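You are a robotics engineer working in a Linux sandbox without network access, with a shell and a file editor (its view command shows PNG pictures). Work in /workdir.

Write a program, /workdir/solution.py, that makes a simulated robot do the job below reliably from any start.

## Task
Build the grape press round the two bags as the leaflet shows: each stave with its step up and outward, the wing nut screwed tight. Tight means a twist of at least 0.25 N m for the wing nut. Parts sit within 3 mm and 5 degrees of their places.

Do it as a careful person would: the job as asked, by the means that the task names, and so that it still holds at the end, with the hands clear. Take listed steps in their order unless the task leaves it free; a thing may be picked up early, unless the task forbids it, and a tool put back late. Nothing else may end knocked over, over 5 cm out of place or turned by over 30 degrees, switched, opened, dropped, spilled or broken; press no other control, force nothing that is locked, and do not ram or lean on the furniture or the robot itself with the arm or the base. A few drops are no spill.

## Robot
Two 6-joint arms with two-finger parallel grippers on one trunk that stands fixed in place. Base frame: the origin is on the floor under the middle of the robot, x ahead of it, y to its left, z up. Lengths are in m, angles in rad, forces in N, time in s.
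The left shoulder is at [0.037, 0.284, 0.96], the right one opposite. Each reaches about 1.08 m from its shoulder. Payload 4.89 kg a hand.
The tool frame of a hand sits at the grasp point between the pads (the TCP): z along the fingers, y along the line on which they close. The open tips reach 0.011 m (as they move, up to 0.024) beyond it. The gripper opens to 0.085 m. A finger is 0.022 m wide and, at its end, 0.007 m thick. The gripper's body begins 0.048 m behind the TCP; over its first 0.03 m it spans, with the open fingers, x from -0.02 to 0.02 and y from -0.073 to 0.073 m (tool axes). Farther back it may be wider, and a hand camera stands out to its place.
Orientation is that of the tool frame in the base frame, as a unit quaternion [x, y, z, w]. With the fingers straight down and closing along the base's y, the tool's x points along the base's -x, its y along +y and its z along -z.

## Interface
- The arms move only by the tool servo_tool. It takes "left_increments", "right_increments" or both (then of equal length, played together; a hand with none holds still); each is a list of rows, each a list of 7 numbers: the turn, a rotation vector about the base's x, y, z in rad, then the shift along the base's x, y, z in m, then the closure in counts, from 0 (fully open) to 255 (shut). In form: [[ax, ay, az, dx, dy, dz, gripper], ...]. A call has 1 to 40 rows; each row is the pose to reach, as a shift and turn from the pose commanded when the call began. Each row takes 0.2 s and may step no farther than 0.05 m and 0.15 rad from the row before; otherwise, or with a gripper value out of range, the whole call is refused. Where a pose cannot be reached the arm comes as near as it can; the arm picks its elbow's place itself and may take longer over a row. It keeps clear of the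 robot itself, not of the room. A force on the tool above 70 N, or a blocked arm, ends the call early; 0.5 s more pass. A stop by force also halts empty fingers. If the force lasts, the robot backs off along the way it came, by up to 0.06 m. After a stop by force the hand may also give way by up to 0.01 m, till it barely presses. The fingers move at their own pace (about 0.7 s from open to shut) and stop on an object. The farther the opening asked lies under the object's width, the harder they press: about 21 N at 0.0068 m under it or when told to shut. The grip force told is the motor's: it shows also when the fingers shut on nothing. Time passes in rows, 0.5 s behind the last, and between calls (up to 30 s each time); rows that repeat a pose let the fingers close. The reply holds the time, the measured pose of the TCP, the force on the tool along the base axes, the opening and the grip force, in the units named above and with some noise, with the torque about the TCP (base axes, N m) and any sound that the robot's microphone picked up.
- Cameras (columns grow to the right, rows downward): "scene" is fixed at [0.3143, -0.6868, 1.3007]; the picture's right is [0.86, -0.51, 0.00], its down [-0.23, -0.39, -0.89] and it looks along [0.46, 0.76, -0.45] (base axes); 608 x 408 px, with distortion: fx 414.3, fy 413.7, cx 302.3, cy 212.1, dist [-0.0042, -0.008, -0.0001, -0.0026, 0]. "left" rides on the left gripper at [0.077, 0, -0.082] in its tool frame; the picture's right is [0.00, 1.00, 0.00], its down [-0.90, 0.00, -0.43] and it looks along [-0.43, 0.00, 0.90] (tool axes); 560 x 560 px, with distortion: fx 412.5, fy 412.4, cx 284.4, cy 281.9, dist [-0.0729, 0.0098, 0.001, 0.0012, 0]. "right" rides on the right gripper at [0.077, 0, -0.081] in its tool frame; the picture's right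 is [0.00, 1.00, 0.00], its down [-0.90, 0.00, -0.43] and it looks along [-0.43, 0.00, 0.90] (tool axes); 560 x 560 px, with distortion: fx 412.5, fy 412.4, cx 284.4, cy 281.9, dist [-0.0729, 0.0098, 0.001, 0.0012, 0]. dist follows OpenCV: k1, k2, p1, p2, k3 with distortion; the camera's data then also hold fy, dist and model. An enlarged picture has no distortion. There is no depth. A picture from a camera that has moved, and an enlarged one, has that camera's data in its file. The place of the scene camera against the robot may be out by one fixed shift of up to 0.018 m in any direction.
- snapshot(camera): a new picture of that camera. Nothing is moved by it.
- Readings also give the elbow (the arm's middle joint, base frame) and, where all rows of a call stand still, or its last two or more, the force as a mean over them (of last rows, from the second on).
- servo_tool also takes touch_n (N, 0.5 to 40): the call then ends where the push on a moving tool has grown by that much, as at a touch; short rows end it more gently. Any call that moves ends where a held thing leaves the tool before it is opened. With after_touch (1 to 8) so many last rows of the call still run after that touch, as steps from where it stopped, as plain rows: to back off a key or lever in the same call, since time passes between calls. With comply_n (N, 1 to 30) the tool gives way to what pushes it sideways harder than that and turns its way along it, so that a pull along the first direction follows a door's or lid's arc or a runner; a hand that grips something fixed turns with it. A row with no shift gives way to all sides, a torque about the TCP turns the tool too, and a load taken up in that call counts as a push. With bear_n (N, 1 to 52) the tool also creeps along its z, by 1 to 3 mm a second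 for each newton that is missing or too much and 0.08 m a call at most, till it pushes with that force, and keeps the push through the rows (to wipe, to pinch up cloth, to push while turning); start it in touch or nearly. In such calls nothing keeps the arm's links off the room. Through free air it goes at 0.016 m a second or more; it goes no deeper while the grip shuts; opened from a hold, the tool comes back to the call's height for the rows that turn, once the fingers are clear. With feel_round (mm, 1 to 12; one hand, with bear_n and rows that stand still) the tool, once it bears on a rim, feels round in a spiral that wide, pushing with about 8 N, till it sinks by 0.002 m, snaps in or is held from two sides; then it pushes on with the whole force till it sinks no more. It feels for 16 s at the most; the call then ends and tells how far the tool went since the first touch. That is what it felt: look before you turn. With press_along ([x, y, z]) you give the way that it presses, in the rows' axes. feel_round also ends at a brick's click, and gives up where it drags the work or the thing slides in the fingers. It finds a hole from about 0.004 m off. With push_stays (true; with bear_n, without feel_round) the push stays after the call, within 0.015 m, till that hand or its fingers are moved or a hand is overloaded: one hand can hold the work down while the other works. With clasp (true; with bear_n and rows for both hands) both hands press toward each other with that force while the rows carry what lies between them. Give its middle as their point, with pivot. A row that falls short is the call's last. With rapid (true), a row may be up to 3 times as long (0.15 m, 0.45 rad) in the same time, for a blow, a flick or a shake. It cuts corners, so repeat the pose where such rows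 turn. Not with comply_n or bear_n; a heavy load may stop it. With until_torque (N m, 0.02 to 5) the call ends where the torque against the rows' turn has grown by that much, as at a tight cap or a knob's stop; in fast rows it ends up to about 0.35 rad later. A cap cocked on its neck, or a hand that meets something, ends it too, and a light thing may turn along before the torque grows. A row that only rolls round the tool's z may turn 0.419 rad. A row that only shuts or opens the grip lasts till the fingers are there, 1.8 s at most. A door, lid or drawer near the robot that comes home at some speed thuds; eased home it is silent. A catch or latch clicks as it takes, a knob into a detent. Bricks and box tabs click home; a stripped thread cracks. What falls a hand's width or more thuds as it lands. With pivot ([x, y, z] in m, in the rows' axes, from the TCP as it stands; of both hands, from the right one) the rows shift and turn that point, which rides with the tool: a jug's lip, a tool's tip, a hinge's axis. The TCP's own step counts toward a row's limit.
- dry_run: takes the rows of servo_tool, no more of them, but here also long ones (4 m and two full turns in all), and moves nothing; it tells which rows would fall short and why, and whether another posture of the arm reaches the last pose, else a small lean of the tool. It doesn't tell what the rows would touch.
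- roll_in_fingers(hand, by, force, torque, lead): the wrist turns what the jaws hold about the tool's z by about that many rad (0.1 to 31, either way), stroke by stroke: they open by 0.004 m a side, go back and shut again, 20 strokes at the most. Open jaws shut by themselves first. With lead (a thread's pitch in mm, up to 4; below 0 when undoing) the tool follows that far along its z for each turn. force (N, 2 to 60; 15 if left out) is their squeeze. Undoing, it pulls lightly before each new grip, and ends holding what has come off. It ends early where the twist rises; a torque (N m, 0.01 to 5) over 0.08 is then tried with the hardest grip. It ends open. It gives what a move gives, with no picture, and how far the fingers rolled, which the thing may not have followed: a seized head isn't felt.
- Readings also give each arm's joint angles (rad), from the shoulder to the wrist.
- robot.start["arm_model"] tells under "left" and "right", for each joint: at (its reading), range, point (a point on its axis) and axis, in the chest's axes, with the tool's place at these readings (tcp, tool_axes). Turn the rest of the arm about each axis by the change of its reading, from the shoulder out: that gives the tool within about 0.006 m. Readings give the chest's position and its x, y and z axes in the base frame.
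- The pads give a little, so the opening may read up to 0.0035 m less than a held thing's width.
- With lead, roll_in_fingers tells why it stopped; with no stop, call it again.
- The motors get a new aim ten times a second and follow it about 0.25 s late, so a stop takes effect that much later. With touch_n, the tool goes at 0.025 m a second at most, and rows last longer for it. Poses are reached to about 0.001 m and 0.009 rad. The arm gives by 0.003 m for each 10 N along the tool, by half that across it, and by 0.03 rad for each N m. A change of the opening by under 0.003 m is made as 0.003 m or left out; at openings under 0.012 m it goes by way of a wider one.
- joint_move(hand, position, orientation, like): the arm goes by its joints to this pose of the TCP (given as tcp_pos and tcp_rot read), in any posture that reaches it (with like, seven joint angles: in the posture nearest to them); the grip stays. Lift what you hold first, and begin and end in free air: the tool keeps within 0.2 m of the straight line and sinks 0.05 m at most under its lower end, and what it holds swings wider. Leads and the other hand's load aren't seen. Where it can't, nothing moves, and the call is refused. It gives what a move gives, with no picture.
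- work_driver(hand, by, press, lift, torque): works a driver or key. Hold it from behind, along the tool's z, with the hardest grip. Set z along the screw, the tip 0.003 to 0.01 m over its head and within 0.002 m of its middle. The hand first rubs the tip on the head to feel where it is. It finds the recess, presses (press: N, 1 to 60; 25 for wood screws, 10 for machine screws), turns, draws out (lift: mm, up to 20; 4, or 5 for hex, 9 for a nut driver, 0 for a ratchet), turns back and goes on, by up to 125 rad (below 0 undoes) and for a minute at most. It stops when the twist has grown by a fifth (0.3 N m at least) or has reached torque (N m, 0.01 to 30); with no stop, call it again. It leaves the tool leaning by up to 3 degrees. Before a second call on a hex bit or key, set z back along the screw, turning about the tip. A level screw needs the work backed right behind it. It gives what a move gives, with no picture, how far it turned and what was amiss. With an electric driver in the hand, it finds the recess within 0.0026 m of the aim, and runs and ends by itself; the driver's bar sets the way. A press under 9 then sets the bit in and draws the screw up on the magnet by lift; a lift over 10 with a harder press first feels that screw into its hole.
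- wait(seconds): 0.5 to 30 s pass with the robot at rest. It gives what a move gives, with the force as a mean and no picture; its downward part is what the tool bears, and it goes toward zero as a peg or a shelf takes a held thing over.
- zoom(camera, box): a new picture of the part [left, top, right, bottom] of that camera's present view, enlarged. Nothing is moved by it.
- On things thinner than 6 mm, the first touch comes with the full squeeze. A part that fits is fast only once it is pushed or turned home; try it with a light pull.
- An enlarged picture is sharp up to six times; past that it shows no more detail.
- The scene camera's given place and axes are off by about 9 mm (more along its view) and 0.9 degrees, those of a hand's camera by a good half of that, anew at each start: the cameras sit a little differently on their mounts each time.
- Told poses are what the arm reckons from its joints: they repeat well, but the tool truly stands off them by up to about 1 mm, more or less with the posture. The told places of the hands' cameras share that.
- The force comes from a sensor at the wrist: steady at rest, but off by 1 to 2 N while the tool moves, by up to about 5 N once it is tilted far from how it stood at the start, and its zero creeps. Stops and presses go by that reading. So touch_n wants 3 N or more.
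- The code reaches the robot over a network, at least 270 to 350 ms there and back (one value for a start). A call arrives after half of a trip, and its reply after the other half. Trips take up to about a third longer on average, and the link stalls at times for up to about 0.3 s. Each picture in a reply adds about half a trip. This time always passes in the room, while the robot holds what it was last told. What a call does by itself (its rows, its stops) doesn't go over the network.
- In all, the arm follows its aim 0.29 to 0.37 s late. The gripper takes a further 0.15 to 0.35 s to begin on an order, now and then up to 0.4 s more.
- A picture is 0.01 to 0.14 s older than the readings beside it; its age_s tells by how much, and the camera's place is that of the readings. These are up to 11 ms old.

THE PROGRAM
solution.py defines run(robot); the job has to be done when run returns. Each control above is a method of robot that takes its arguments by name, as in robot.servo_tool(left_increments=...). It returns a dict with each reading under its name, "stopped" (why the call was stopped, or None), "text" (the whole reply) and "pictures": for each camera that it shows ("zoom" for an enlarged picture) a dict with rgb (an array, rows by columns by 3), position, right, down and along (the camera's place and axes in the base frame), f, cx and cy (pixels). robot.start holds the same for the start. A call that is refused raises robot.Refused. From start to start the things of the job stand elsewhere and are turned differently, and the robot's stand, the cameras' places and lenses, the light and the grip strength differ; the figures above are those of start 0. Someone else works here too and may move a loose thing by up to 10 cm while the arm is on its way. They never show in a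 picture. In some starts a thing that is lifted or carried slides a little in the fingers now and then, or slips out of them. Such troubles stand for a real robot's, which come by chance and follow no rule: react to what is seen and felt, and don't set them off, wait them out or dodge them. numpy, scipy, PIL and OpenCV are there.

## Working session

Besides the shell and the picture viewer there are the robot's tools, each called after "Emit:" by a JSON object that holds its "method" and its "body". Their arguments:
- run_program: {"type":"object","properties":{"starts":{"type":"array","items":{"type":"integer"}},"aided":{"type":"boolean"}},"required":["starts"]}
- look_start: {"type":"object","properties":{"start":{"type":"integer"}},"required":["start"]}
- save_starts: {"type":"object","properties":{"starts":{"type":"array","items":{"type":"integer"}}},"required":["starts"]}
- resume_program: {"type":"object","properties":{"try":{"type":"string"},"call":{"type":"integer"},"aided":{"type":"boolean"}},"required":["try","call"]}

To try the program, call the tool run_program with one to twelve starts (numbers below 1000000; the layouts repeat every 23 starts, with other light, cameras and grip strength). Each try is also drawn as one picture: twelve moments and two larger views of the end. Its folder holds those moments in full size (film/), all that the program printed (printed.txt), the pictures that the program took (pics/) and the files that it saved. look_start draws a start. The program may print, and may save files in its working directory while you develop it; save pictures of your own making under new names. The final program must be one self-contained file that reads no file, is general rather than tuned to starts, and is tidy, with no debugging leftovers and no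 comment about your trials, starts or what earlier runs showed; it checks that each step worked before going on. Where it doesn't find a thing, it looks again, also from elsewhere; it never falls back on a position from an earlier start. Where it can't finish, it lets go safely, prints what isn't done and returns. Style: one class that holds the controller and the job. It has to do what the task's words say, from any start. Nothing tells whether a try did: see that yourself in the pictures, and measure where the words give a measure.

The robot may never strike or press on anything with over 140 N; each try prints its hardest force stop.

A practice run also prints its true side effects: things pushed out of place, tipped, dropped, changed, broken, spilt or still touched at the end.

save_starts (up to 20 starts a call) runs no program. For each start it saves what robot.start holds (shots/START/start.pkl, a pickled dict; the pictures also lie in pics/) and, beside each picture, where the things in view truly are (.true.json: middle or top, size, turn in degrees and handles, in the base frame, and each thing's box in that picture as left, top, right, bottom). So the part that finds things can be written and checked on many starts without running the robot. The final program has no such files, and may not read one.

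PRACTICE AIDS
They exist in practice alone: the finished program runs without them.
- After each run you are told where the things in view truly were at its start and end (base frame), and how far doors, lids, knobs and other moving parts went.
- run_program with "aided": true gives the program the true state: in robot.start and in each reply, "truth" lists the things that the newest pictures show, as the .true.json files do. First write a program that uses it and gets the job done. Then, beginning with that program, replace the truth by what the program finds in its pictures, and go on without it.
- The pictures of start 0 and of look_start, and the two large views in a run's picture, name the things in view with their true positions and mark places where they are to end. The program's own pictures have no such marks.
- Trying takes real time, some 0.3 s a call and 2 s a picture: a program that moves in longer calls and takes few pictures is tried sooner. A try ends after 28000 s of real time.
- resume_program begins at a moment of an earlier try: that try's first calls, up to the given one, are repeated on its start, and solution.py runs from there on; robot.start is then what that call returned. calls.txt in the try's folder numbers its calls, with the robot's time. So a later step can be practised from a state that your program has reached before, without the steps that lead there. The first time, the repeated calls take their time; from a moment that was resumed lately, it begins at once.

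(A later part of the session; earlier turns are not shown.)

```bash
cd /workdir; head -20 runs/005_start2/printed.txt; cat > dev/mont.py <<'E'
import sys,cv2,numpy as np
def mont(files,cols,size=480,out='/workdir/dev/v.png'):
    ims=[]
    for f in files:
        im=cv2.imread(f) if isinstance(f,str) else f
        s=size/max(im.shape[:2]); im=cv2.resize(im,None,fx=s,fy=s,interpolation=cv2.INTER_AREA if s<1 else cv2.INTER_CUBIC)
        c=np.zeros((size,size,3),np.uint8); c[:min(size,im.shape[0]),:min(size,im.shape[1])]=im[:size,:size]
        if isinstance(f,str): cv2.putText(c,f.split('/')[-1][:-4],(4,16),0,0.55,(0,255,255),1)
        ims.append(c)
    while len(ims)%cols: ims.append(np.zeros_like(ims[0]))
    cv2.imwrite(out,np.vstack([np.hstack(ims[i:i+cols]) for i in range(0,len(ims),cols)]))
if __name__=='__main__':
    mont(sys.argv[3:],int(sys.argv[1]),int(sys.argv[2]))
E
cd runs/005_start2; python3 ../../dev/mont.py 5 380 press0[0-9].png press10.png pressside.png stave[012].png hoop[01].png block[01].png nut[012].png bag[012].png board[012].png
```

```text
press00 [0.818 0.055 0.973] [0.7641, 0.0761, 1.0103] [0.255, 1.171, 0.0, 0.019, 0.845, 1.482, 0.236]
press01 [0.733 0.055 0.969] [0.6786, 0.0755, 1.0062] [0.326, 0.485, 0.0, 1.335, 1.899, 1.597, 0.323]
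press02 [0.664 0.055 0.934] [0.6093, 0.0761, 0.9702] [0.421, 0.304, 0.0, 1.874, 2.628, 1.758, 0.377]
press03 [0.766 0.007 0.969] [0.7119, 0.0277, 1.0065] [0.393, 0.667, 0.0, 1.021, 1.689, 1.66, 1.597]
press04 [0.797 0.086 0.973] [0.7428, 0.1069, 1.0103] [0.14, 0.632, 0.0, 1.087, 1.637, 1.229, 1.326]
press05 [0.809 0.033 0.973] [0.7544, 0.0536, 1.0105] [0.314, 0.716, 0.0, 0.932, 1.665, 1.569, 2.714]
press06 [0.707 0.013 0.955] [0.6531, 0.0334, 0.9921] [0.468, 0.478, 0.0, 1.429, 2.079, 1.805, 0.944]
press07 [0.711 0.131 0.945] [0.6572, 0.1517, 0.9823] [0.126, 0.281, 0.0, 1.805, 2.396, 1.332, -0.639]
press08 [0.781 0.107 0.969] [0.7267, 0.127, 1.0063] [0.201, 0.55, 0.0, 1.218, 1.789, 1.487, -1.302]
press09 [0.787 0.022 0.973] [0.7328, 0.0425, 1.0103] [0.433, 0.85, 0.0, 0.684, 1.36, 1.878, -1.04]
press10 [0.747 0.055 1.073] [0.6934, 0.0755, 1.1099] [0.298, 0.614, 0.0, 0.817, 1.323, 1.532, 0.291]
pressside [0.601 0.055 0.888] [0.547, 0.0757, 0.9249] [0.583, 0.525, 0.0, 2.222, 3.704, 2.063, 0.321]
stave0 [0.67  0.27  0.874] [0.6158, 0.2907, 0.9108] [-0.014, 0.51, 0.0, 2.407, 3.95, 1.56, -0.002]
stave1 [0.793 0.27  0.957] [0.7384, 0.2906, 0.994] [-0.007, 0.611, 0.0, 1.105, 1.499, 1.571, -0.003]
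stave2 [0.716 0.475 0.912] [0.6613, 0.4961, 0.9489] [-0.583, 0.265, 0.0, 1.92, 2.246, 0.983, -1.463]
hoop0 [0.939 0.44  0.926] [0.8848, 0.4604, 0.9637] [-0.199, 1.133, 0.0, 0.23, 1.155, 1.613, -0.194]
hoop1 [0.859 0.382 0.9  ] [0.8036, 0.4029, 0.938] [-0.089, 0.56, 0.0, 1.517, 2.403, 1.784, 0.559]
block0 [0.943 0.22  0.901] [0.8865, 0.2447, 0.9377] [0.047, 1.264, 0.0, 0.035, 1.101, 1.56, 0.061]
block1 [0.845 0.22  0.898] [0.7874, 0.2452, 0.9346] [0.063, 0.538, 0.0, 1.592, 2.532, 1.592, 0.079]
nut0 [0.734 0.3   0.898] [0.6762, 0.3252, 0.9352] [-0.058, 0.552, 0.0, 1.344, 1.564, 1.588, -0.035]
```

View /workdir/dev/v.png

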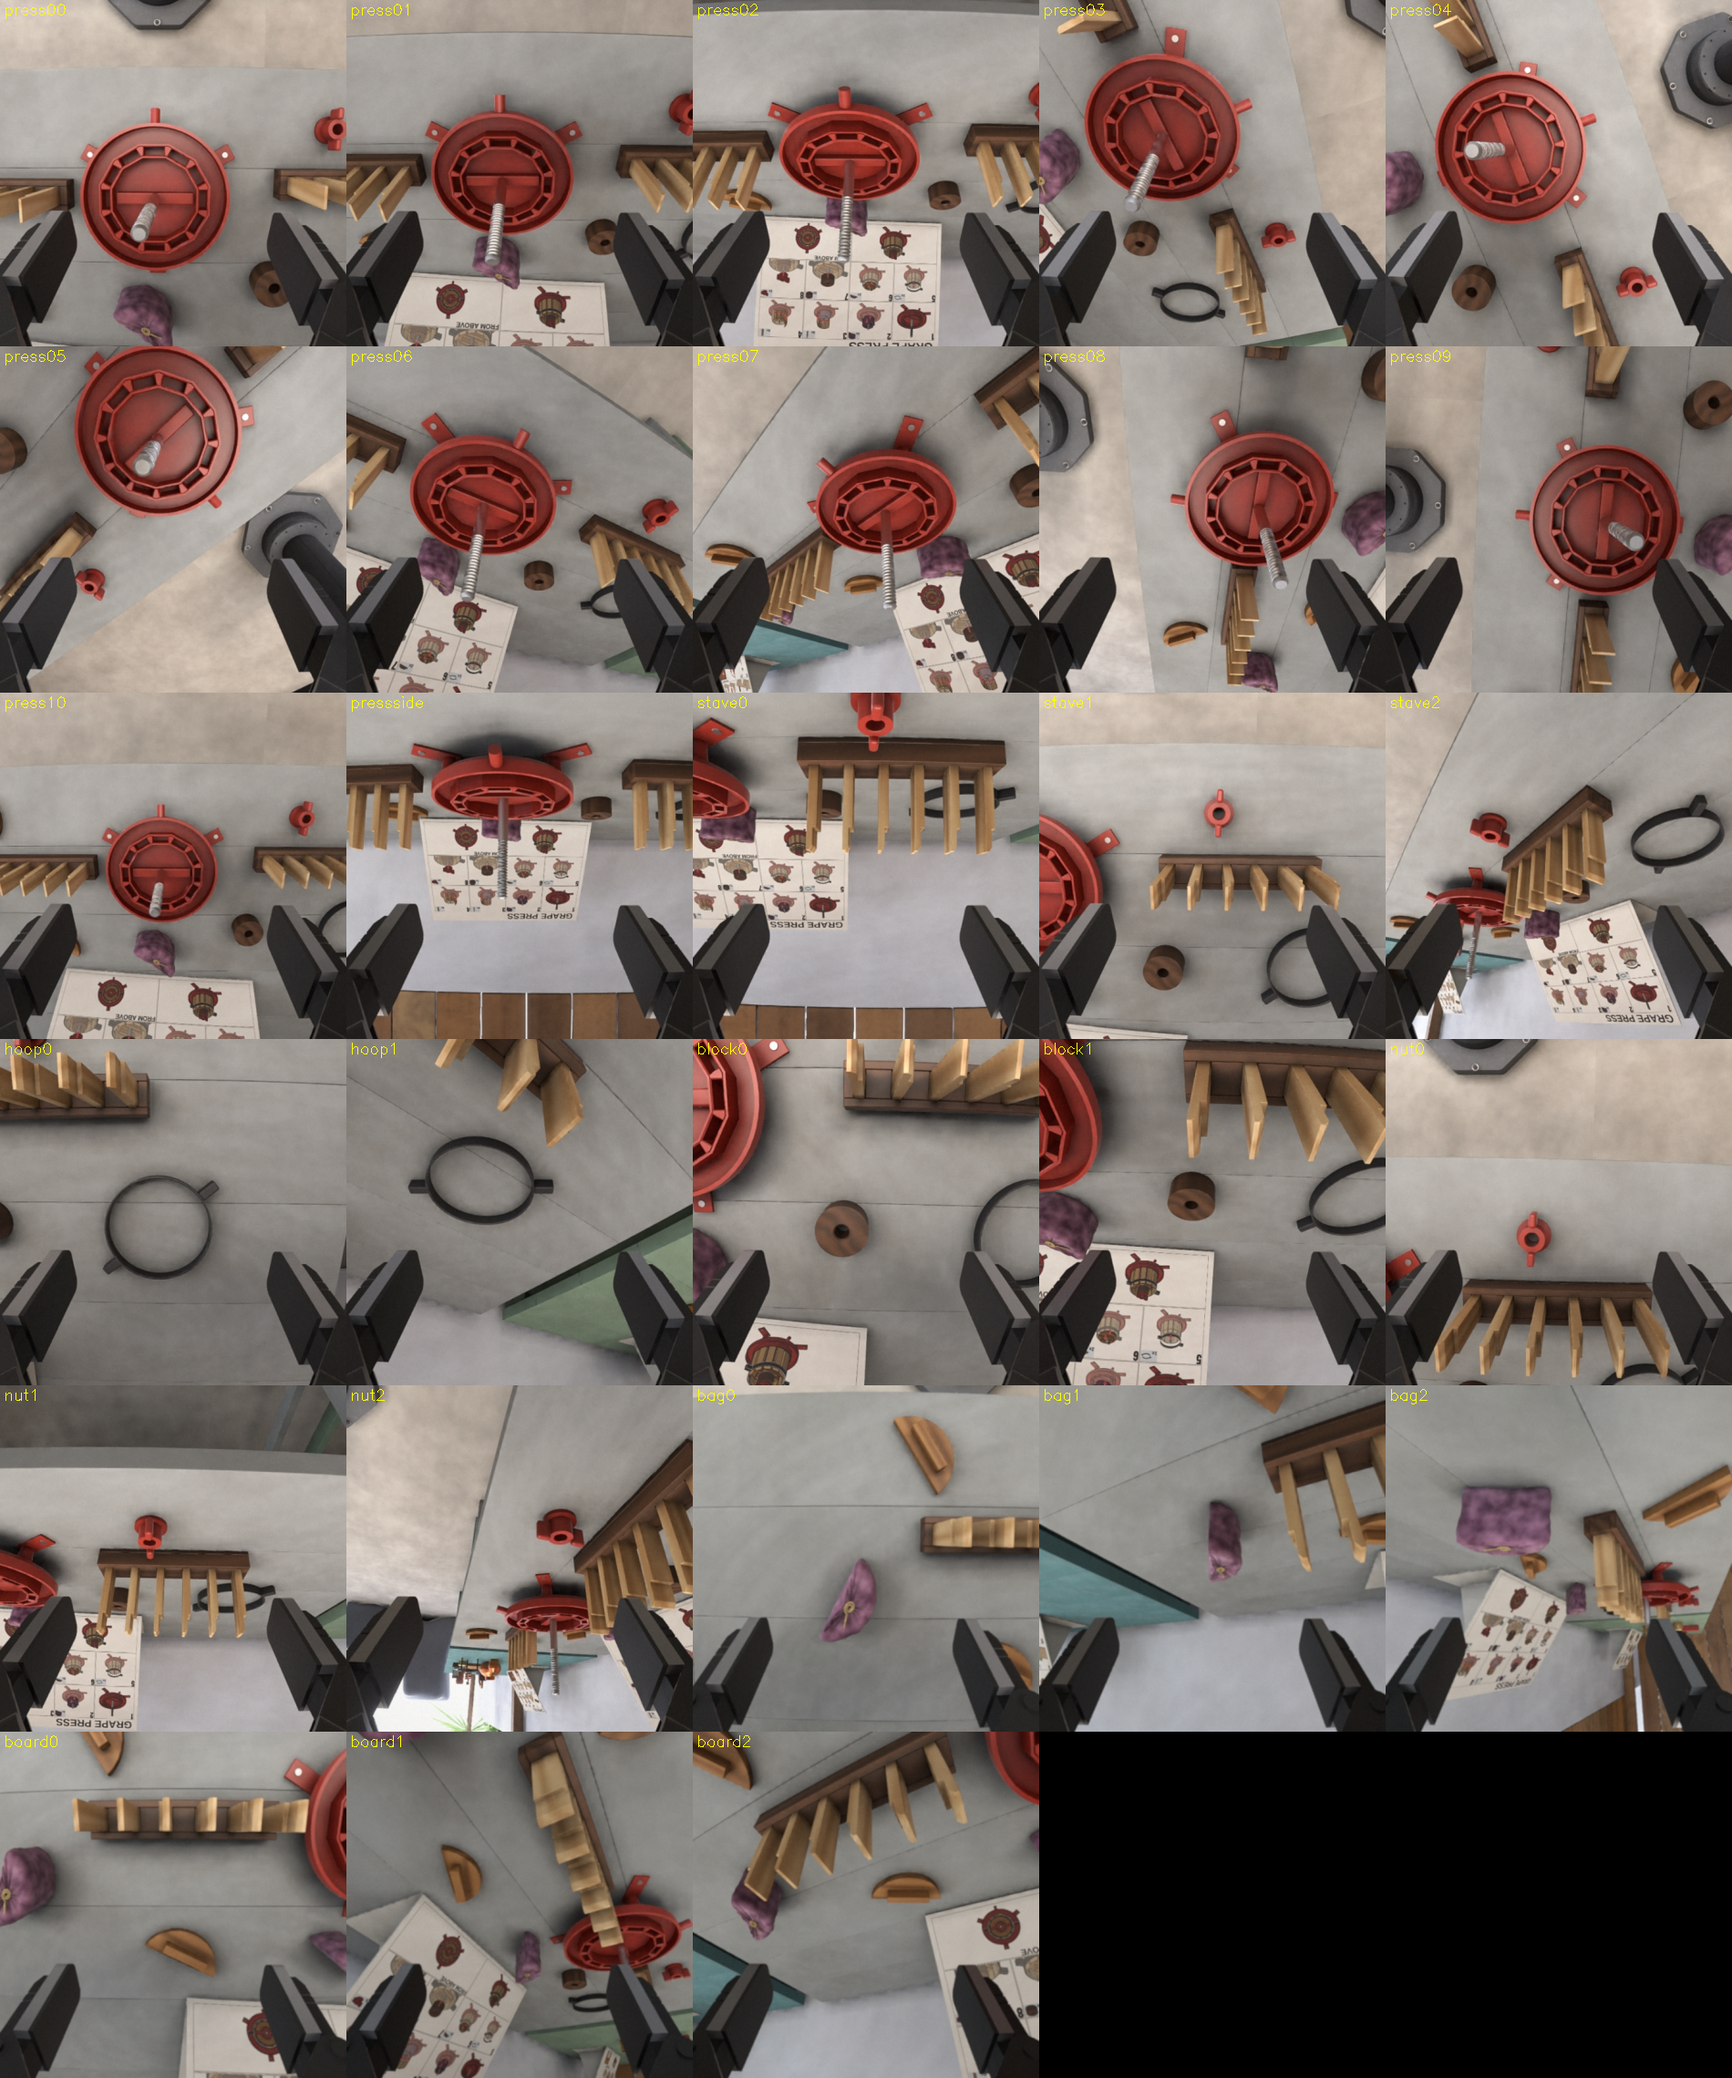

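```bash
cd /workdir/runs/005_start2; python3 ../../dev/mont.py 3 560 press00z.png press01z.png presssidez.png stave0z.png stave1z.png stave2z.png nut0z.png nut2z.png bag0z.png
```

```text
(no output)
```

View /workdir/dev/v.png

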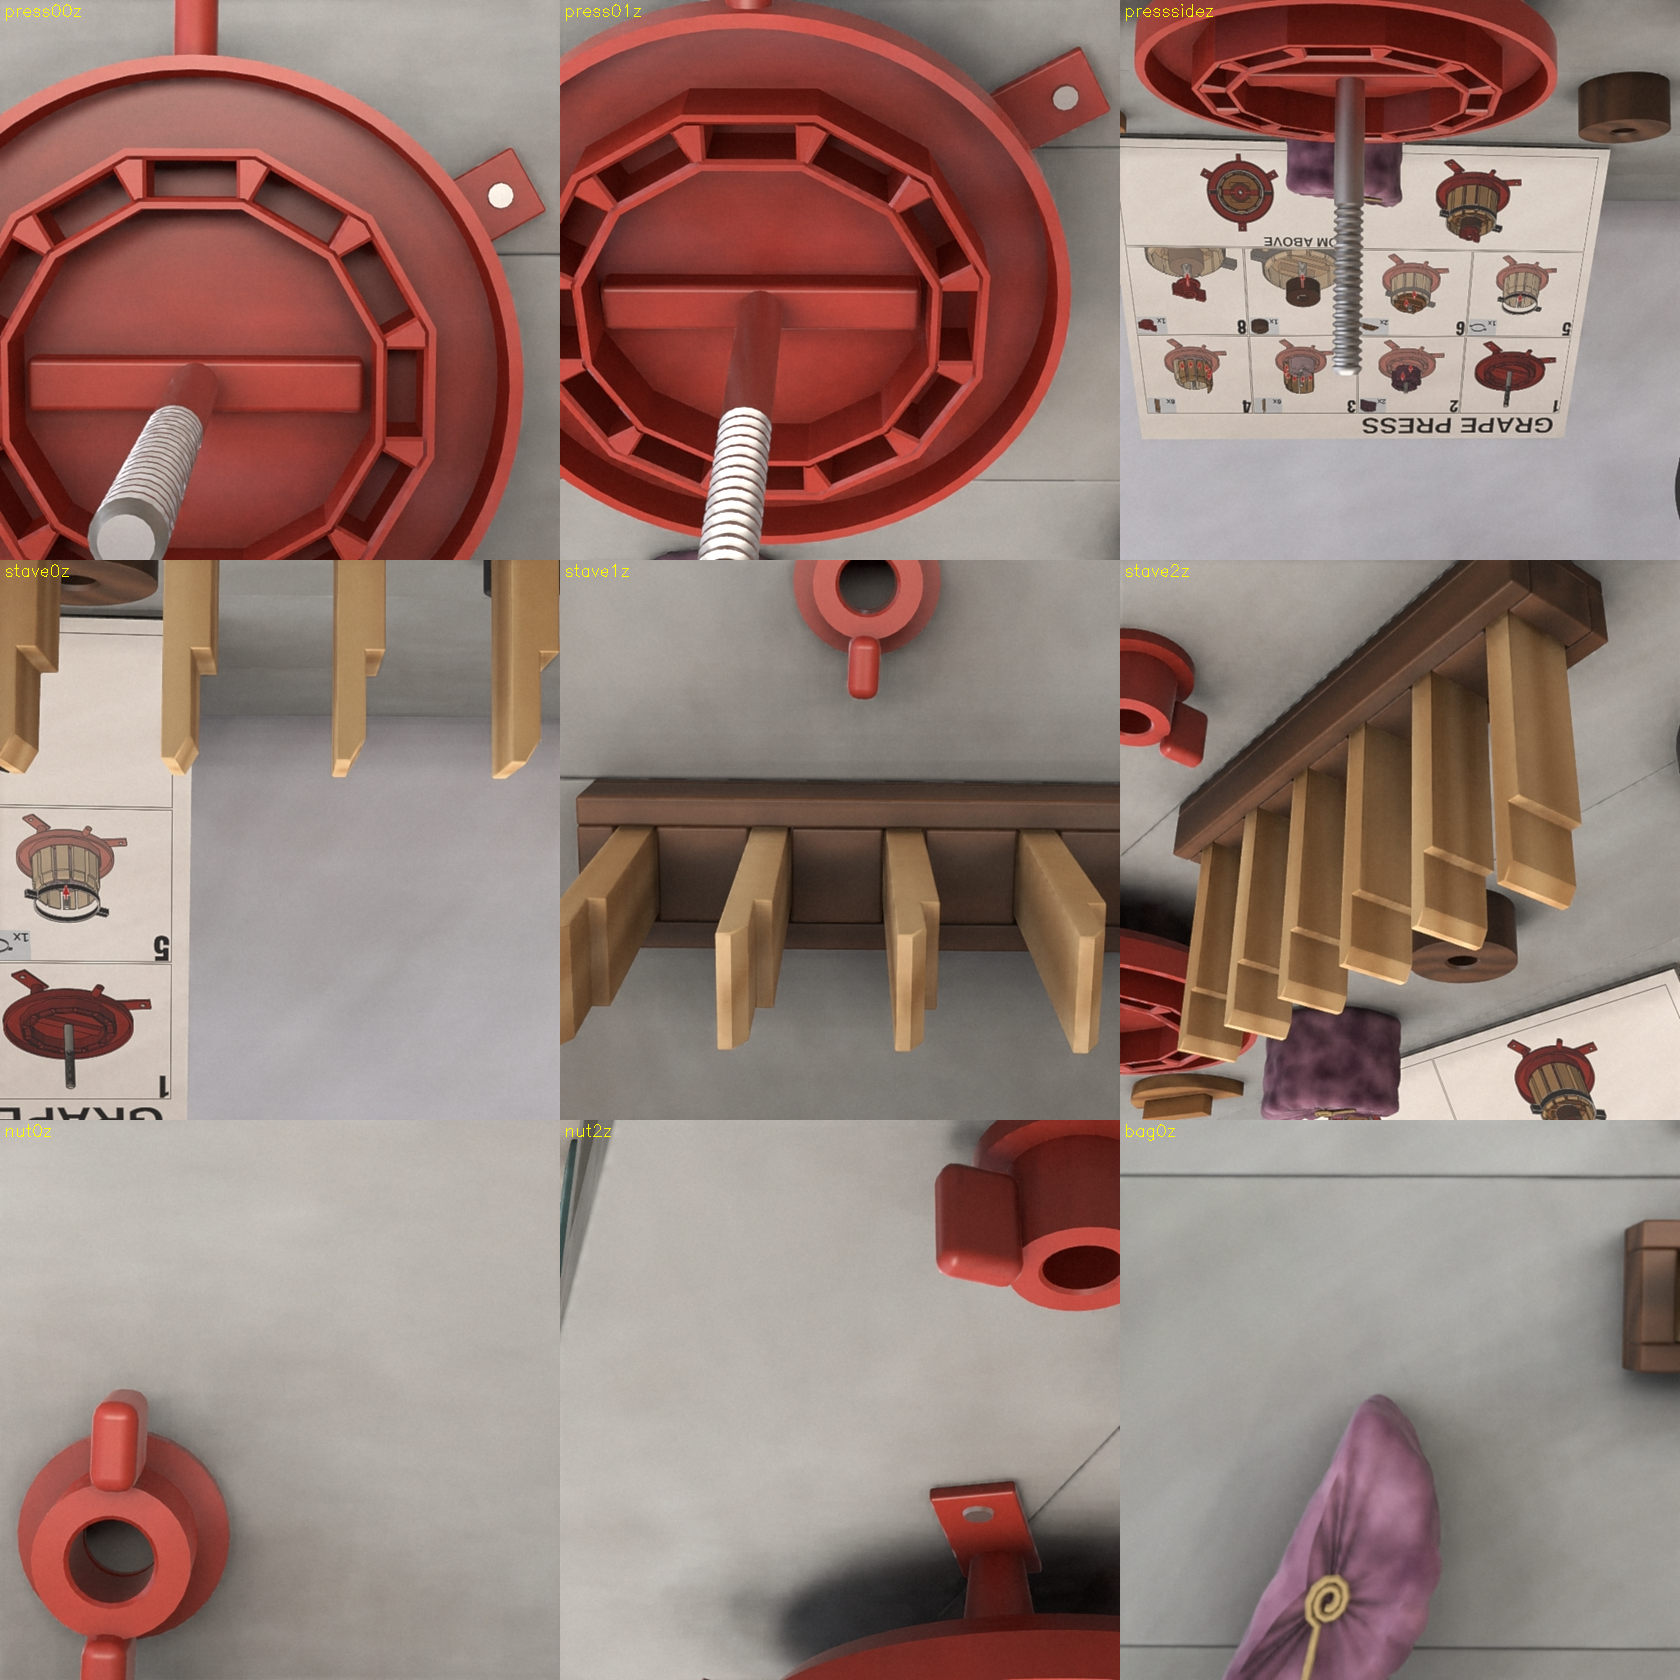

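```bash
cd /workdir; cat > dev/geo.py <<'E'
import pickle,numpy as np,cv2,glob
from scipy.spatial.transform import Rotation as Rot
from scipy.optimize import least_squares
def load(f): return pickle.load(open(f,'rb'))
class View:
    def __init__(s,pic,corr=np.zeros(6)):
        s.pic=pic; s.rgb=pic['rgb']
        s.K=np.array([[pic['f'],0,pic['cx']],[0,pic.get('fy',pic['f']),pic['cy']],[0,0,1.]])
        s.dist=np.array(pic.get('dist',[0]*5),float)
        s.R0=Rot.from_matrix(np.array([pic['right'],pic['down'],pic['along']]).T).as_matrix(); s.p0=np.array(pic['position'])
        s.set(corr)
    def set(s,c):
        s.R=s.R0@Rot.from_rotvec(c[3:]).as_matrix(); s.p=s.p0+s.R0@c[:3]
    def norm(s,uv): return cv2.undistortPoints(np.array(uv,float).reshape(-1,1,2),s.K,s.dist)[:,0]
    def rays(s,uv):
        n=s.norm(uv); r=np.c_[n,np.ones(len(n))]@s.R.T; return r/np.linalg.norm(r,axis=1,keepdims=True)
    def hit(s,uv,z):
        r=s.rays(uv); return s.p+r*((z-s.p[2])/r[:,2])[:,None]
    def proj(s,P):
        c=(np.array(P,float).reshape(-1,3)-s.p)@s.R; x=c[:,0]/c[:,2]; y=c[:,1]/c[:,2]
        k1,k2,p1,p2,k3=s.dist; r2=x*x+y*y; k=1+r2*(k1+r2*(k2+r2*k3))
        return np.c_[s.K[0,0]*(x*k+2*p1*x*y+p2*(r2+2*x*x))+s.K[0,2], s.K[1,1]*(y*k+p1*(r2+2*y*y)+2*p2*x*y)+s.K[1,2]]
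def tri(obs):
    A=np.zeros((3,3));b=np.zeros(3)
    for v,uv in obs:
        r=v.rays([uv])[0]; M=np.eye(3)-np.outer(r,r); A+=M;b+=M@v.p
    P=np.linalg.solve(A,b); return P,[np.round(v.proj(P)[0]-uv,1) for v,uv in obs]
E
cat > dev/ba.py <<'E'
from geo import *
import itertools
D='/workdir/runs/005_start2/'
for names in (['press%02d'%i for i in range(11)]+['pressside','stave0','stave1','stave2','hoop0','hoop1','block0','block1','nut0','nut1','nut2'],['bag0','bag1','bag2','board0','board1','board2']):
    V=[View(load(D+n+'.pkl')) for n in names]
    for v in V[:4]:
        Rt=Rot.from_quat(v.pic['rot']).as_matrix()
        print(np.round(Rt.T@(v.p0-v.pic['tcp']),4),np.round(Rot.from_matrix(Rt.T@v.R0).as_rotvec(),4))
    print(V[0].pic['keys'],V[0].K,V[0].dist)
    sift=cv2.SIFT_create(contrastThreshold=0.015)
    F=[]
    for v in V:
        g=cv2.cvtColor(v.rgb,cv2.COLOR_RGB2GRAY); m=np.ones_like(g); m[335:,:135]=0; m[335:,425:]=0
        k,d=sift.detectAndCompute(g,m); F.append((np.array([x.pt for x in k]),d))
    M=[]
    for i,j in itertools.combinations(range(len(V)),2):
        ms=cv2.BFMatcher().knnMatch(F[i][1],F[j][1],k=2)
        ms=[a for a,b in ms if a.distance<0.7*b.distance]
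        if not ms: continue
        a=F[i][0][[m.queryIdx for m in ms]]; b=F[j][0][[m.trainIdx for m in ms]]
        M.append((i,j,a,b))
    def res(c):
        for v in V: v.set(c)
        out=[]
        for i,j,a,b in M:
            ra=V[i].rays(a); rb=V[j].rays(b); t=V[j].p-V[i].p
            n=np.cross(t,ra); n/=np.linalg.norm(n,axis=1,keepdims=True)
            out.append((n*rb).sum(1)*412)
        return np.concatenate(out)
    c=np.zeros(6)
    for sc in (5,2,0.7,0.4):
        c=least_squares(res,c,loss='cauchy',f_scale=sc,x_scale=0.01).x
        r=res(c); print(np.round(c,5),len(r),np.median(abs(r)),(abs(r)<1).mean())
E
cd dev; python3 ba.py
```

```text
[ 0.0763 -0.0002 -0.0815] [-0.3473 -0.3473  1.543 ]
[ 0.0762 -0.0002 -0.0817] [-0.3467 -0.346   1.5429]
[ 0.0762 -0.0005 -0.0816] [-0.3491 -0.3463  1.5431]
[ 0.0771 -0.0006 -0.0815] [-0.3486 -0.3466  1.5423]
['stopped', 'text', 'taken', 'truth', 'pictures'] [[412.5   0.  284.4]
 [  0.  412.4 281.9]
 [  0.    0.    1. ]] [-0.0729  0.0098  0.001   0.0012  0.    ]
[ 0.00068  0.00467  0.00674 -0.01277  0.00175 -0.00721] 8098 19.315344669389617 0.3381081748579896
[ 0.00185  0.00488  0.00709 -0.01199 -0.00093 -0.00664] 8098 19.471593638665237 0.35107433934304766
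[ 0.00188  0.00477  0.00718 -0.01219 -0.00081 -0.00684] 8098 19.50735933824584 0.3508273647814275
[ 0.0019   0.00475  0.00722 -0.0122  -0.00076 -0.00691] 8098 19.51235247339301 0.35058039021980736
[ 0.0766  0.0007 -0.0816] [-0.3471 -0.3464  1.5417]
[ 0.0768  0.0007 -0.081 ] [-0.3477 -0.3493  1.5422]
[ 0.0765  0.0002 -0.0807] [-0.3493 -0.3492  1.5431]
[ 0.0765  0.0011 -0.0812] [-0.3486 -0.3474  1.5438]
['stopped', 'text', 'taken', 'truth', 'pictures'] [[412.5   0.  284.4]
 [  0.  412.4 281.9]
 [  0.    0.    1. ]] [-0.0729  0.0098  0.001   0.0012  0.    ]
[ 0.00673  0.00576 -0.00546  0.01463 -0.00943 -0.01048] 175 30.35776375668336 0.21142857142857144
[ 0.00835  0.00666 -0.00652  0.0175  -0.01458 -0.00453] 175 29.828895588567306 0.2742857142857143
[ 0.00867  0.00704 -0.00739  0.01726 -0.01581 -0.00341] 175 29.254256782778917 0.26857142857142857
[ 0.00941  0.00772 -0.01184  0.01427 -0.01783  0.00122] 175 28.34553238902135 0.26285714285714284
```

```bash
cd /workdir/dev; cat > meas.py <<'E'
from geo import *
np.set_printoptions(precision=4,suppress=True)
D='/workdir/runs/005_start2/'
c=np.array([0.0019,0.00475,0.00722,-0.0122,-0.00076,-0.00691])
V=lambda n: View(load(D+n+'.pkl'),c)
a,b,s=V('press00z'),V('press01z'),V('presssidez')
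def T(name,*o): 
    P,r=tri(o); print(name,P,r); return P
T('bolt',(a,(501,195)),(b,(1065-560,97)))
p1=T('ring outer top corner1',(a,(123,148)),(b,(684-560,112)))
p2=T('ring outer top corner2',(a,(263,149)),(b,(825-560,114)))
print(np.linalg.norm(p1-p2))
T('rib top corner',(a,(361,364)),(b,(919-560,290)))
T('rib top cornerL',(a,(31,364)),(b,(605-560,290)))
T('spindle top',(a,(126,538)),(s,(1347-1120,374)))
print('ring bottom',b.hit([(691-560,89)],0.77),b.hit([(691-560,89)],0.765))
s0,s1,s2=V('stave0z'),V('stave1z'),V('stave2z')
print(s1.hit([(716,935),(722,1049),(748,935),(888,830),(925,830),(884,921)]-np.array([560,560]),0.854))
E
python3 meas.py
cd ../runs/005_start2; python3 ../../dev/mont.py 4 480 hoop0z.png hoop1z.png block0z.png block1z.png bag1z.png bag2z.png board0z.png board2z.png
```

```text
bolt [0.7341 0.1461 0.7445] [array([-0.5,  0. ]), array([0.5, 0. ])]
ring outer top corner1 [0.7204 0.0313 0.792 ] [array([2.4, 0.1]), array([-2.5,  0.1])]
ring outer top corner2 [0.7205 0.0704 0.7927] [array([1.2, 0. ]), array([-1.2,  0. ])]
0.03908978487427644
rib top corner [0.7833 0.0992 0.7819] [array([ 0.7, -0. ]), array([-0.7, -0. ])]
rib top cornerL [0.7839 0.0014 0.782 ] [array([0.5, 0. ]), array([-0.4,  0. ])]
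spindle top [0.7896 0.0501 0.9204] [array([1.2, 0.1]), array([-0.5,  0.1])]
ring bottom [[0.7222 0.0311 0.77  ]] [[0.7241 0.0303 0.765 ]]
[[0.7628 0.266  0.854 ]
 [0.7869 0.2669 0.854 ]
 [0.7627 0.2723 0.854 ]
 [0.7412 0.2995 0.854 ]
 [0.7411 0.3066 0.854 ]
 [0.7595 0.2991 0.854 ]]
```

View /workdir/dev/v.png

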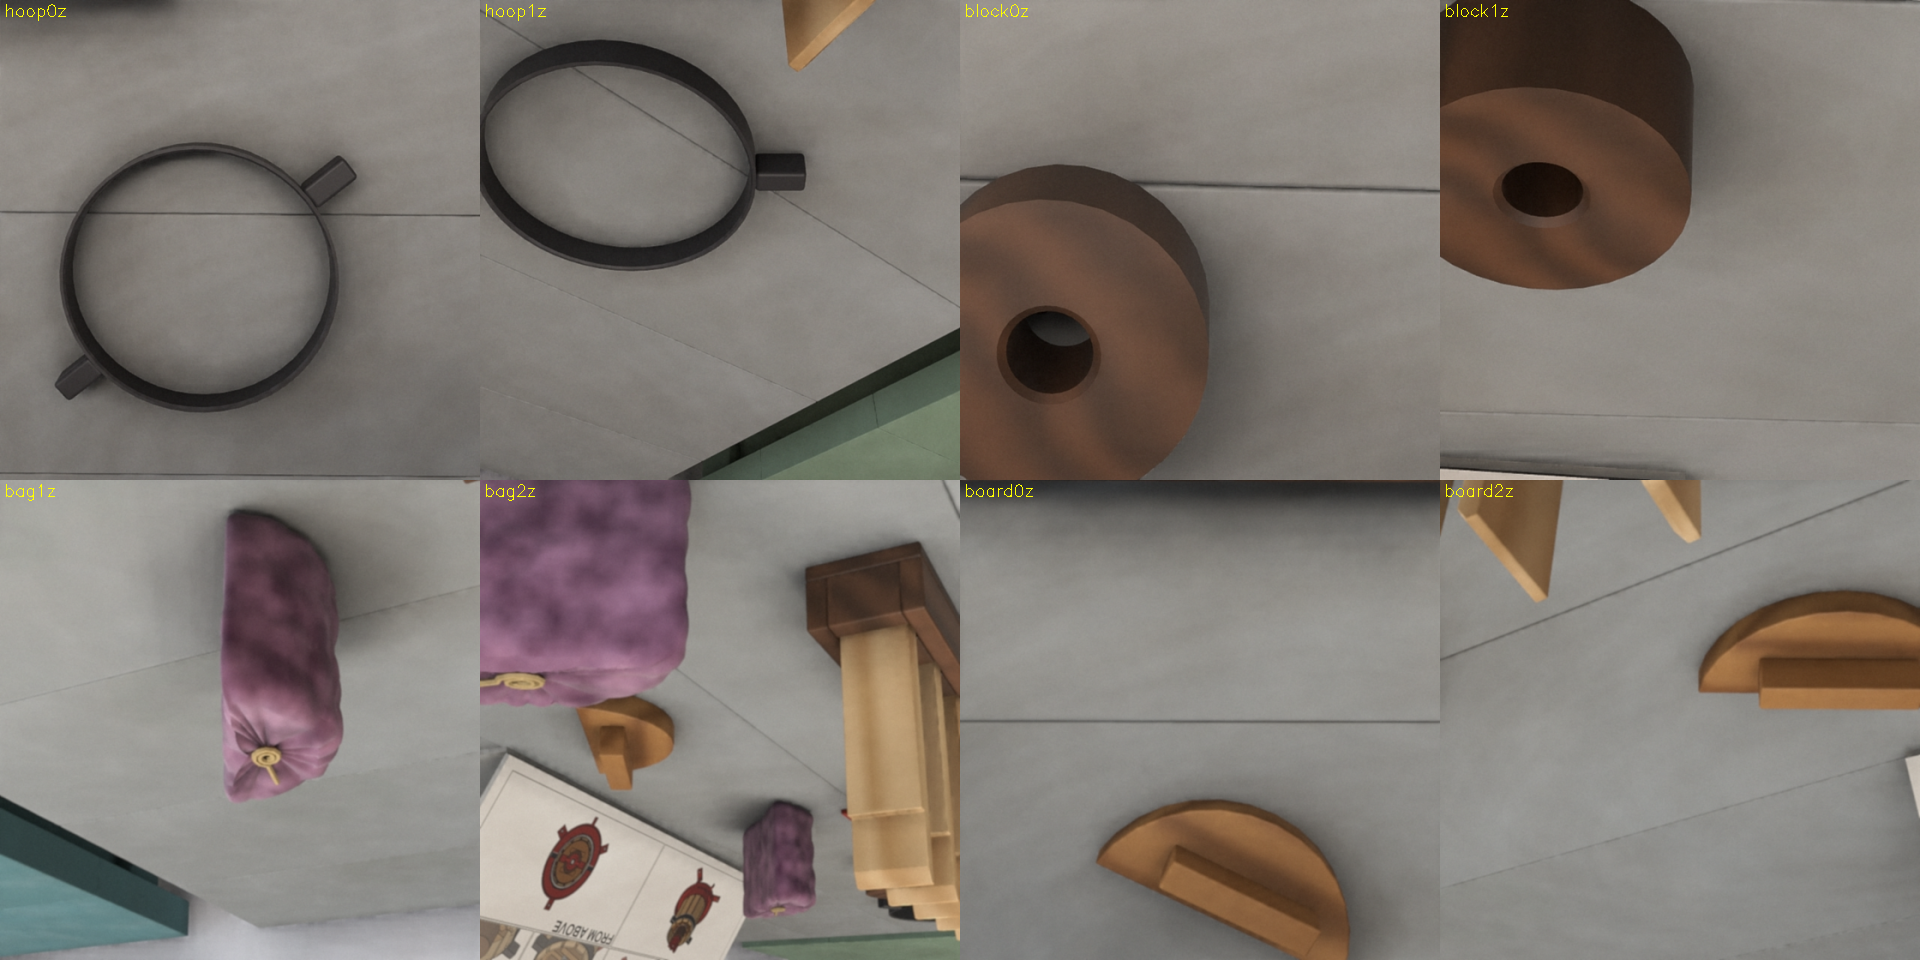

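```bash
cd /workdir; cat > dev/base.py <<'E'
import numpy as np, cv2, pickle, time
from scipy.spatial.transform import Rotation as Rot
np.set_printoptions(precision=4,suppress=True,linewidth=160)
def down(yaw=0.0, tilt=0.0):
    return Rot.from_euler('z',yaw)*Rot.from_euler('y',tilt)*Rot.from_quat([0,1,0,0])
def reach(h,p,R):
    sg=1 if h=='left' else -1
    z=R.apply([0,0,1]); W=np.array(p)-0.242*z-np.array([0.06,0.42*sg,0.96])
    r=np.hypot(W[0],W[1]); hd=np.arctan2(W[1],W[0])+sg*np.arcsin(0.134/r)
    f=np.array([np.cos(hd),np.sin(hd),0]); l=np.array([-f[1],f[0],0])
    u=np.cross(z,l); u/=np.linalg.norm(u); W=W-0.1*u
    return np.hypot(W@f,W[2])
class Dev:
    def __init__(s, robot):
        s.r=robot; s.last=robot.start; s.n=0
        s.p={h:np.array(robot.start[h+'_tcp_pos']) for h in('left','right')}
        s.R={h:Rot.from_quat(robot.start[h+'_tcp_rot']) for h in('left','right')}
        s.g={'left':0,'right':0}
    def move(s,h,p=None,R=None,g=None,step=0.04,hold=0,**kw):
        p=s.p[h] if p is None else np.array(p,float); R=s.R[h] if R is None else R; g=s.g[h] if g is None else g
        rv=(R*s.R[h].inv()).as_rotvec(); d=p-s.p[h]
        n=max(1,int(np.ceil(max(np.linalg.norm(d)/step,np.linalg.norm(rv)/0.14))))
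        rows=[list(rv*(i+1)/n)+list(d*(i+1)/n)+[g] for i in range(n)]
        rows+= [rows[-1]]*hold
        o=s.r.servo_tool(**{h+'_increments':[[float(x) for x in r] for r in rows]},**kw)
        s.last=o; s.p[h]=p; s.R[h]=R; s.g[h]=g
        if o['stopped'] or np.linalg.norm(o[h+'_tcp_pos']-p)>0.004:
            s.p[h]=np.array(o[h+'_tcp_pos']); s.R[h]=Rot.from_quat(o[h+'_tcp_rot']); print('STOP',o['stopped'],p,s.p[h])
        return o
    def save(s,name,pic):
        pickle.dump(pic,open(name+'.pkl','wb')); cv2.imwrite(name+'.png',pic['rgb'][...,::-1])
    def snap(s,cam,name):
        o=s.r.snapshot(camera=cam); pic=o['pictures'][cam]; pic['truth']=o.get('truth'); pic['last']={k:v for k,v in s.last.items() if k not in('pictures','truth','text')}; s.save(name,pic); return pic
    def zoom(s,cam,box,name):
        o=s.r.zoom(camera=cam,box=[int(b) for b in box]); pic=o['pictures']['zoom']; s.save(name,pic); return pic
CAM=np.array([0.077,0,-0.082]); ALONG=np.array([-0.43,0,0.903])
def look(d,h,target,dist,yaw,tilt,name,half=None,full=True):
    R=down(yaw,tilt); p=np.array(target)-R.apply(ALONG)*dist-R.apply(CAM)
    if reach(h,p,R)>0.81: print('skip',name,reach(h,p,R)); return
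    o=d.move(h,p,R,hold=3)
    if full: d.snap(h,name)
    if half:
        w=412*half/dist
        d.zoom(h,[282-w,282-w,282+w,282+w],name+'z')
E
cat dev/base.py > solution.py; cat >> solution.py <<'E'
def run(robot):
    d=Dev(robot); t0=time.time()
    C=[0.784,0.051,0.79]
    o=d.move('left',[0.7,0.1,1.0],down(0,0))
    for k in range(4):
        print(o['time_s'],o['left_tcp_pos'],o['left_tcp_rot'],o['left_wrist_force'],o['left_wrist_torque'],o['left_joint angles']); o=robot.wait(seconds=0.5)
    i=0
    for (dist,yaw,tilt) in [(0.27,0,0.25),(0.27,0,-0.3),(0.27,1.57,0.2),(0.27,1.57,-0.2),(0.27,2.5,0.2),(0.27,-0.9,-0.3),(0.27,-1.57,0.2)]:
        look(d,'left',C,dist,yaw,tilt,'press%02d'%i,half=0.08); i+=1
    look(d,'left',[0.722,0.051,0.785],0.25,0,0.44,'sock0',half=0.03,full=False)
    look(d,'left',[0.722,0.051,0.785],0.25,0,-0.1,'sock1',half=0.03,full=False)
    look(d,'left',[0.784,0.051,0.90],0.2,0,-0.8,'spin',half=0.03,full=False)
    look(d,'left',[0.72,0.051,0.77],0.25,0,-0.75,'side',half=0.06,full=False)
    d.move('left',[0.6,0.3,1.05],down(0,-0.5))
    look(d,'left',[0.775,0.271,0.84],0.2,0,-1.1,'stave0',half=0.025,full=False)
    look(d,'left',[0.775,0.271,0.854],0.2,0,0.44,'stave1',half=0.025,full=False)
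    d.move('left',[0.6,0.5,1.05],down(0,-0.5))
    look(d,'left',[0.775,0.415,0.83],0.2,-1.57,-0.9,'stave2',half=0.03,full=True)
    look(d,'left',[0.775,0.415,0.76],0.22,-1.57,-0.4,'stave3',half=0.03,full=False)
    d.move('left',[0.7,0.4,1.05],down(0,0))
    look(d,'left',[0.93,0.44,0.75],0.28,0,0.15,'hoop0',half=0.10)
    look(d,'left',[0.93,0.44,0.75],0.28,0.68,-0.3,'hoop1',half=0.10)
    look(d,'left',[0.93,0.44,0.75],0.28,-0.9,-0.3,'hoop2',half=0.10)
    d.move('left',[0.8,0.3,1.0],down(0,0))
    look(d,'left',[0.925,0.215,0.755],0.25,0,0.15,'block0',half=0.04)
    look(d,'left',[0.925,0.215,0.755],0.30,0,-0.3,'block1',half=0.04)
    look(d,'left',[0.695,0.30,0.755],0.25,0,0.44,'nut0',half=0.04)
    look(d,'left',[0.695,0.30,0.755],0.25,0,-0.6,'nut1',half=0.04)
    look(d,'left',[0.695,0.30,0.755],0.27,-1.3,-0.6,'nut2',half=0.04)
    d.move('left',[0.55,0.3,1.05],down(0,0))
    d.move('right',[0.55,-0.05,1.05],down(1.57,0))
    for j,g in enumerate([0,130,255]):
        d.move('right',g=g,hold=4); print(g,d.last['right_width'])
        look(d,'left',[0.55,-0.05,1.10],0.35,-1.57,-1.12,'grip%d'%j,half=0.11,full=False)
    d.move('right',R=down(0,0),g=130,hold=3)
    look(d,'left',[0.55,-0.05,1.10],0.35,-1.57,-1.12,'grip3',half=0.13,full=False)
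    print({k:v for k,v in d.last.items() if k.startswith('right')})
    for g in [20,40,60,80,100,120,140,160,180,200,210,220,230,240,250]:
        d.move('right',g=g,hold=2); print(g,d.last['right_width'],d.last['right_grip_force'],end='; ')
    print(time.time()-t0)
E
```

```text
(no output)
```

Emit:
{"method": "run_program", "body": {"starts": [2]}}

```text
start 2: the program ran to its end; ended at 151 s after 92 calls; force stops 0; side effects: none; picture: runs/006_start2/film.png
truly, at the start (base frame, m): grape bag middle [0.957, 0.042, 0.774], turned 51.0 degrees; grape bag middle [0.868, -0.363, 0.774], turned -26.0 degrees; basket stave middle [0.775, 0.415, 0.8], turned 180.0 degrees; basket stave middle [0.775, 0.379, 0.8], turned 180.0 degrees; basket stave middle [0.775, 0.343, 0.8], turned 180.0 degrees; basket stave middle [0.775, 0.307, 0.8], turned 180.0 degrees; basket stave middle [0.775, 0.271, 0.8], turned 180.0 degrees; basket stave middle [0.775, 0.235, 0.8], turned 180.0 degrees; basket stave middle [0.791, -0.089, 0.8], turned 0.0 degrees; basket stave middle [0.791, -0.125, 0.8], turned 0.0 degrees; basket stave middle [0.791, -0.161, 0.8], turned 0.0 degrees; basket stave middle [0.79, -0.197, 0.8], turned 0.0 degrees; basket stave middle [0.79, -0.233, 0.8], turned 0.0 degrees; basket stave middle [0.79, -0.269, 0.8], turned 0.0 degrees; iron hoop middle [0.93, 0.44, 0.748], turned -51.0 degrees; half round board middle [0.954, -0.172, 0.754], turned 63.0 degrees
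truly, at the end (base frame, m): grape bag middle [0.957, 0.042, 0.774], turned 51.0 degrees; grape bag middle [0.868, -0.363, 0.774], turned -26.0 degrees; basket stave middle [0.775, 0.415, 0.8], turned 180.0 degrees; basket stave middle [0.775, 0.379, 0.8], turned 180.0 degrees; basket stave middle [0.775, 0.343, 0.8], turned 180.0 degrees; basket stave middle [0.775, 0.307, 0.8], turned 180.0 degrees; basket stave middle [0.775, 0.271, 0.8], turned 180.0 degrees; basket stave middle [0.775, 0.235, 0.8], turned 180.0 degrees; basket stave middle [0.791, -0.089, 0.8], turned 0.0 degrees; basket stave middle [0.791, -0.125, 0.8], turned 0.0 degrees; basket stave middle [0.791, -0.161, 0.8], turned 0.0 degrees; basket stave middle [0.79, -0.197, 0.8], turned 0.0 degrees; basket stave middle [0.79, -0.233, 0.8], turned 0.0 degrees; basket stave middle [0.79, -0.269, 0.8], turned 0.0 degrees; iron hoop middle [0.93, 0.44, 0.748], turned -51.0 degrees; half round board middle [0.954, -0.172, 0.754], turned 63.0 degrees
2.2 [0.6995, 0.1002, 1.0007] [0.0, 1.0, 0.0, -0.001] [-0.3, 0.2, 0.7] [-0.04, -0.04, -0.01] [0.276, 0.543, 0.0, 1.237, 1.778, 1.571, 0.276]
3.5 [0.6998, 0.1003, 1.0002] [0.0, 1.0, 0.0, 0.0] [-0.7, 0.2, 0.7] [-0.02, -0.09, -0.01] [0.276, 0.543, 0.0, 1.239, 1.782, 1.571, 0.274]
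4.9 [0.6998, 0.1003, 1.0002] [0.0, 1.0, 0.0, 0.0] [-0.6, 0.4, 0.3] [-0.06, -0.09, -0.01] [0.276, 0.543, 0.0, 1.239, 1.78, 1.571, 0.274]
6.2 [0.6998, 0.1003, 1.0002] [0.0, 1.0, 0.0, 0.0] [-0.8, 0.5, 0.6] [-0.07, -0.11, -0.01] [0.276, 0.543, 0.0, 1.239, 1.78, 1.571, 0.274]
STOP None [0.7311 0.1177 0.933 ] [0.7828 0.0553 0.9548]
skip sock0 0.8112223265793391
STOP None [0.6773 0.051  0.925 ] [0.7831 0.0564 0.9539]
skip hoop0 0.8102145178009973
skip block0 0.8304196021541188
0 0.0851
130 0.0412
255 0.0
{'right_tcp_pos': [0.5504, -0.0501, 1.0499], 'right_tcp_rot': [0.0, 1.0, -0.001, 0.0], 'right_wrist_force': [-0.3, 0.1, 0.1], 'right_mean force': [-0.05, 0.19, 0.14], 'right_wrist_torque': [-0.02, -0.02, -0.01], 'right_width': 0.0417, 'right_grip_force': 0.0, 'right_joint angles': [0.428, 0.274, 0.0, 1.494, 1.768, 1.573, 0.428], 'right_elbow': [0.1621, -0.366, 1.3691]}
20 0.0787 0.1; 40 0.0717 0.2; 60 0.0655 0.0; 80 0.0588 0.1; 100 0.0515 0.1; 120 0.0448 0.0; 140 0.0389 0.0; 160 0.0316 0.1; 180 0.0249 0.1; 200 0.0188 0.0; 210 0.0148 0.0; 220 0.012 0.1; 230 0.0076 0.1; 240 0.0056 0.1; 250 0.0025 0.1; 522.2034814357758
```

```bash
cd /workdir; cd runs/006_start2; cat printed.txt | head -20;  python3 ../../dev/mont.py 3 560 sock0z.png sock1z.png spinz.png sidez.png stave0z.png stave1z.png stave2z.png nut1z.png nut2z.png
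```

```text
2.2 [0.6995, 0.1002, 1.0007] [0.0, 1.0, 0.0, -0.001] [-0.3, 0.2, 0.7] [-0.04, -0.04, -0.01] [0.276, 0.543, 0.0, 1.237, 1.778, 1.571, 0.276]
3.5 [0.6998, 0.1003, 1.0002] [0.0, 1.0, 0.0, 0.0] [-0.7, 0.2, 0.7] [-0.02, -0.09, -0.01] [0.276, 0.543, 0.0, 1.239, 1.782, 1.571, 0.274]
4.9 [0.6998, 0.1003, 1.0002] [0.0, 1.0, 0.0, 0.0] [-0.6, 0.4, 0.3] [-0.06, -0.09, -0.01] [0.276, 0.543, 0.0, 1.239, 1.78, 1.571, 0.274]
6.2 [0.6998, 0.1003, 1.0002] [0.0, 1.0, 0.0, 0.0] [-0.8, 0.5, 0.6] [-0.07, -0.11, -0.01] [0.276, 0.543, 0.0, 1.239, 1.78, 1.571, 0.274]
STOP None [0.7311 0.1177 0.933 ] [0.7828 0.0553 0.9548]
skip sock0 0.8112223265793391
STOP None [0.6773 0.051  0.925 ] [0.7831 0.0564 0.9539]
skip hoop0 0.8102145178009973
skip block0 0.8304196021541188
0 0.0851
130 0.0412
255 0.0
{'right_tcp_pos': [0.5504, -0.0501, 1.0499], 'right_tcp_rot': [0.0, 1.0, -0.001, 0.0], 'right_wrist_force': [-0.3, 0.1, 0.1], 'right_mean force': [-0.05, 0.19, 0.14], 'right_wrist_torque': [-0.02, -0.02, -0.01], 'right_width': 0.0417, 'right_grip_force': 0.0, 'right_joint angles': [0.428, 0.274, 0.0, 1.494, 1.768, 1.573, 0.428], 'right_elbow': [0.1621, -0.366, 1.3691]}
20 0.0787 0.1; 40 0.0717 0.2; 60 0.0655 0.0; 80 0.0588 0.1; 100 0.0515 0.1; 120 0.0448 0.0; 140 0.0389 0.0; 160 0.0316 0.1; 180 0.0249 0.1; 200 0.0188 0.0; 210 0.0148 0.0; 220 0.012 0.1; 230 0.0076 0.1; 240 0.0056 0.1; 250 0.0025 0.1; 522.2034814357758[ WARN:0@0.009] global loadsave.cpp:275 findDecoder imread_('sock0z.png'): can't open/read file: check file path/integrity
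Traceback (most recent call last):
  File "/workdir/runs/006_start2/../../dev/mont.py", line 13, in <module>
    mont(sys.argv[3:],int(sys.argv[1]),int(sys.argv[2]))
    ~~~~^^^^^^^^^^^^^^^^^^^^^^^^^^^^^^^^^^^^^^^^^^^^^^^^
  File "/workdir/runs/006_start2/../../dev/mont.py", line 6, in mont
    s=size/max(im.shape[:2]); im=cv2.resize(im,None,fx=s,fy=s,interpolation=cv2.INTER_AREA if s<1 else cv2.INTER_CUBIC)
               ^^^^^^^^
AttributeError: 'NoneType' object has no attribute 'shape'
```

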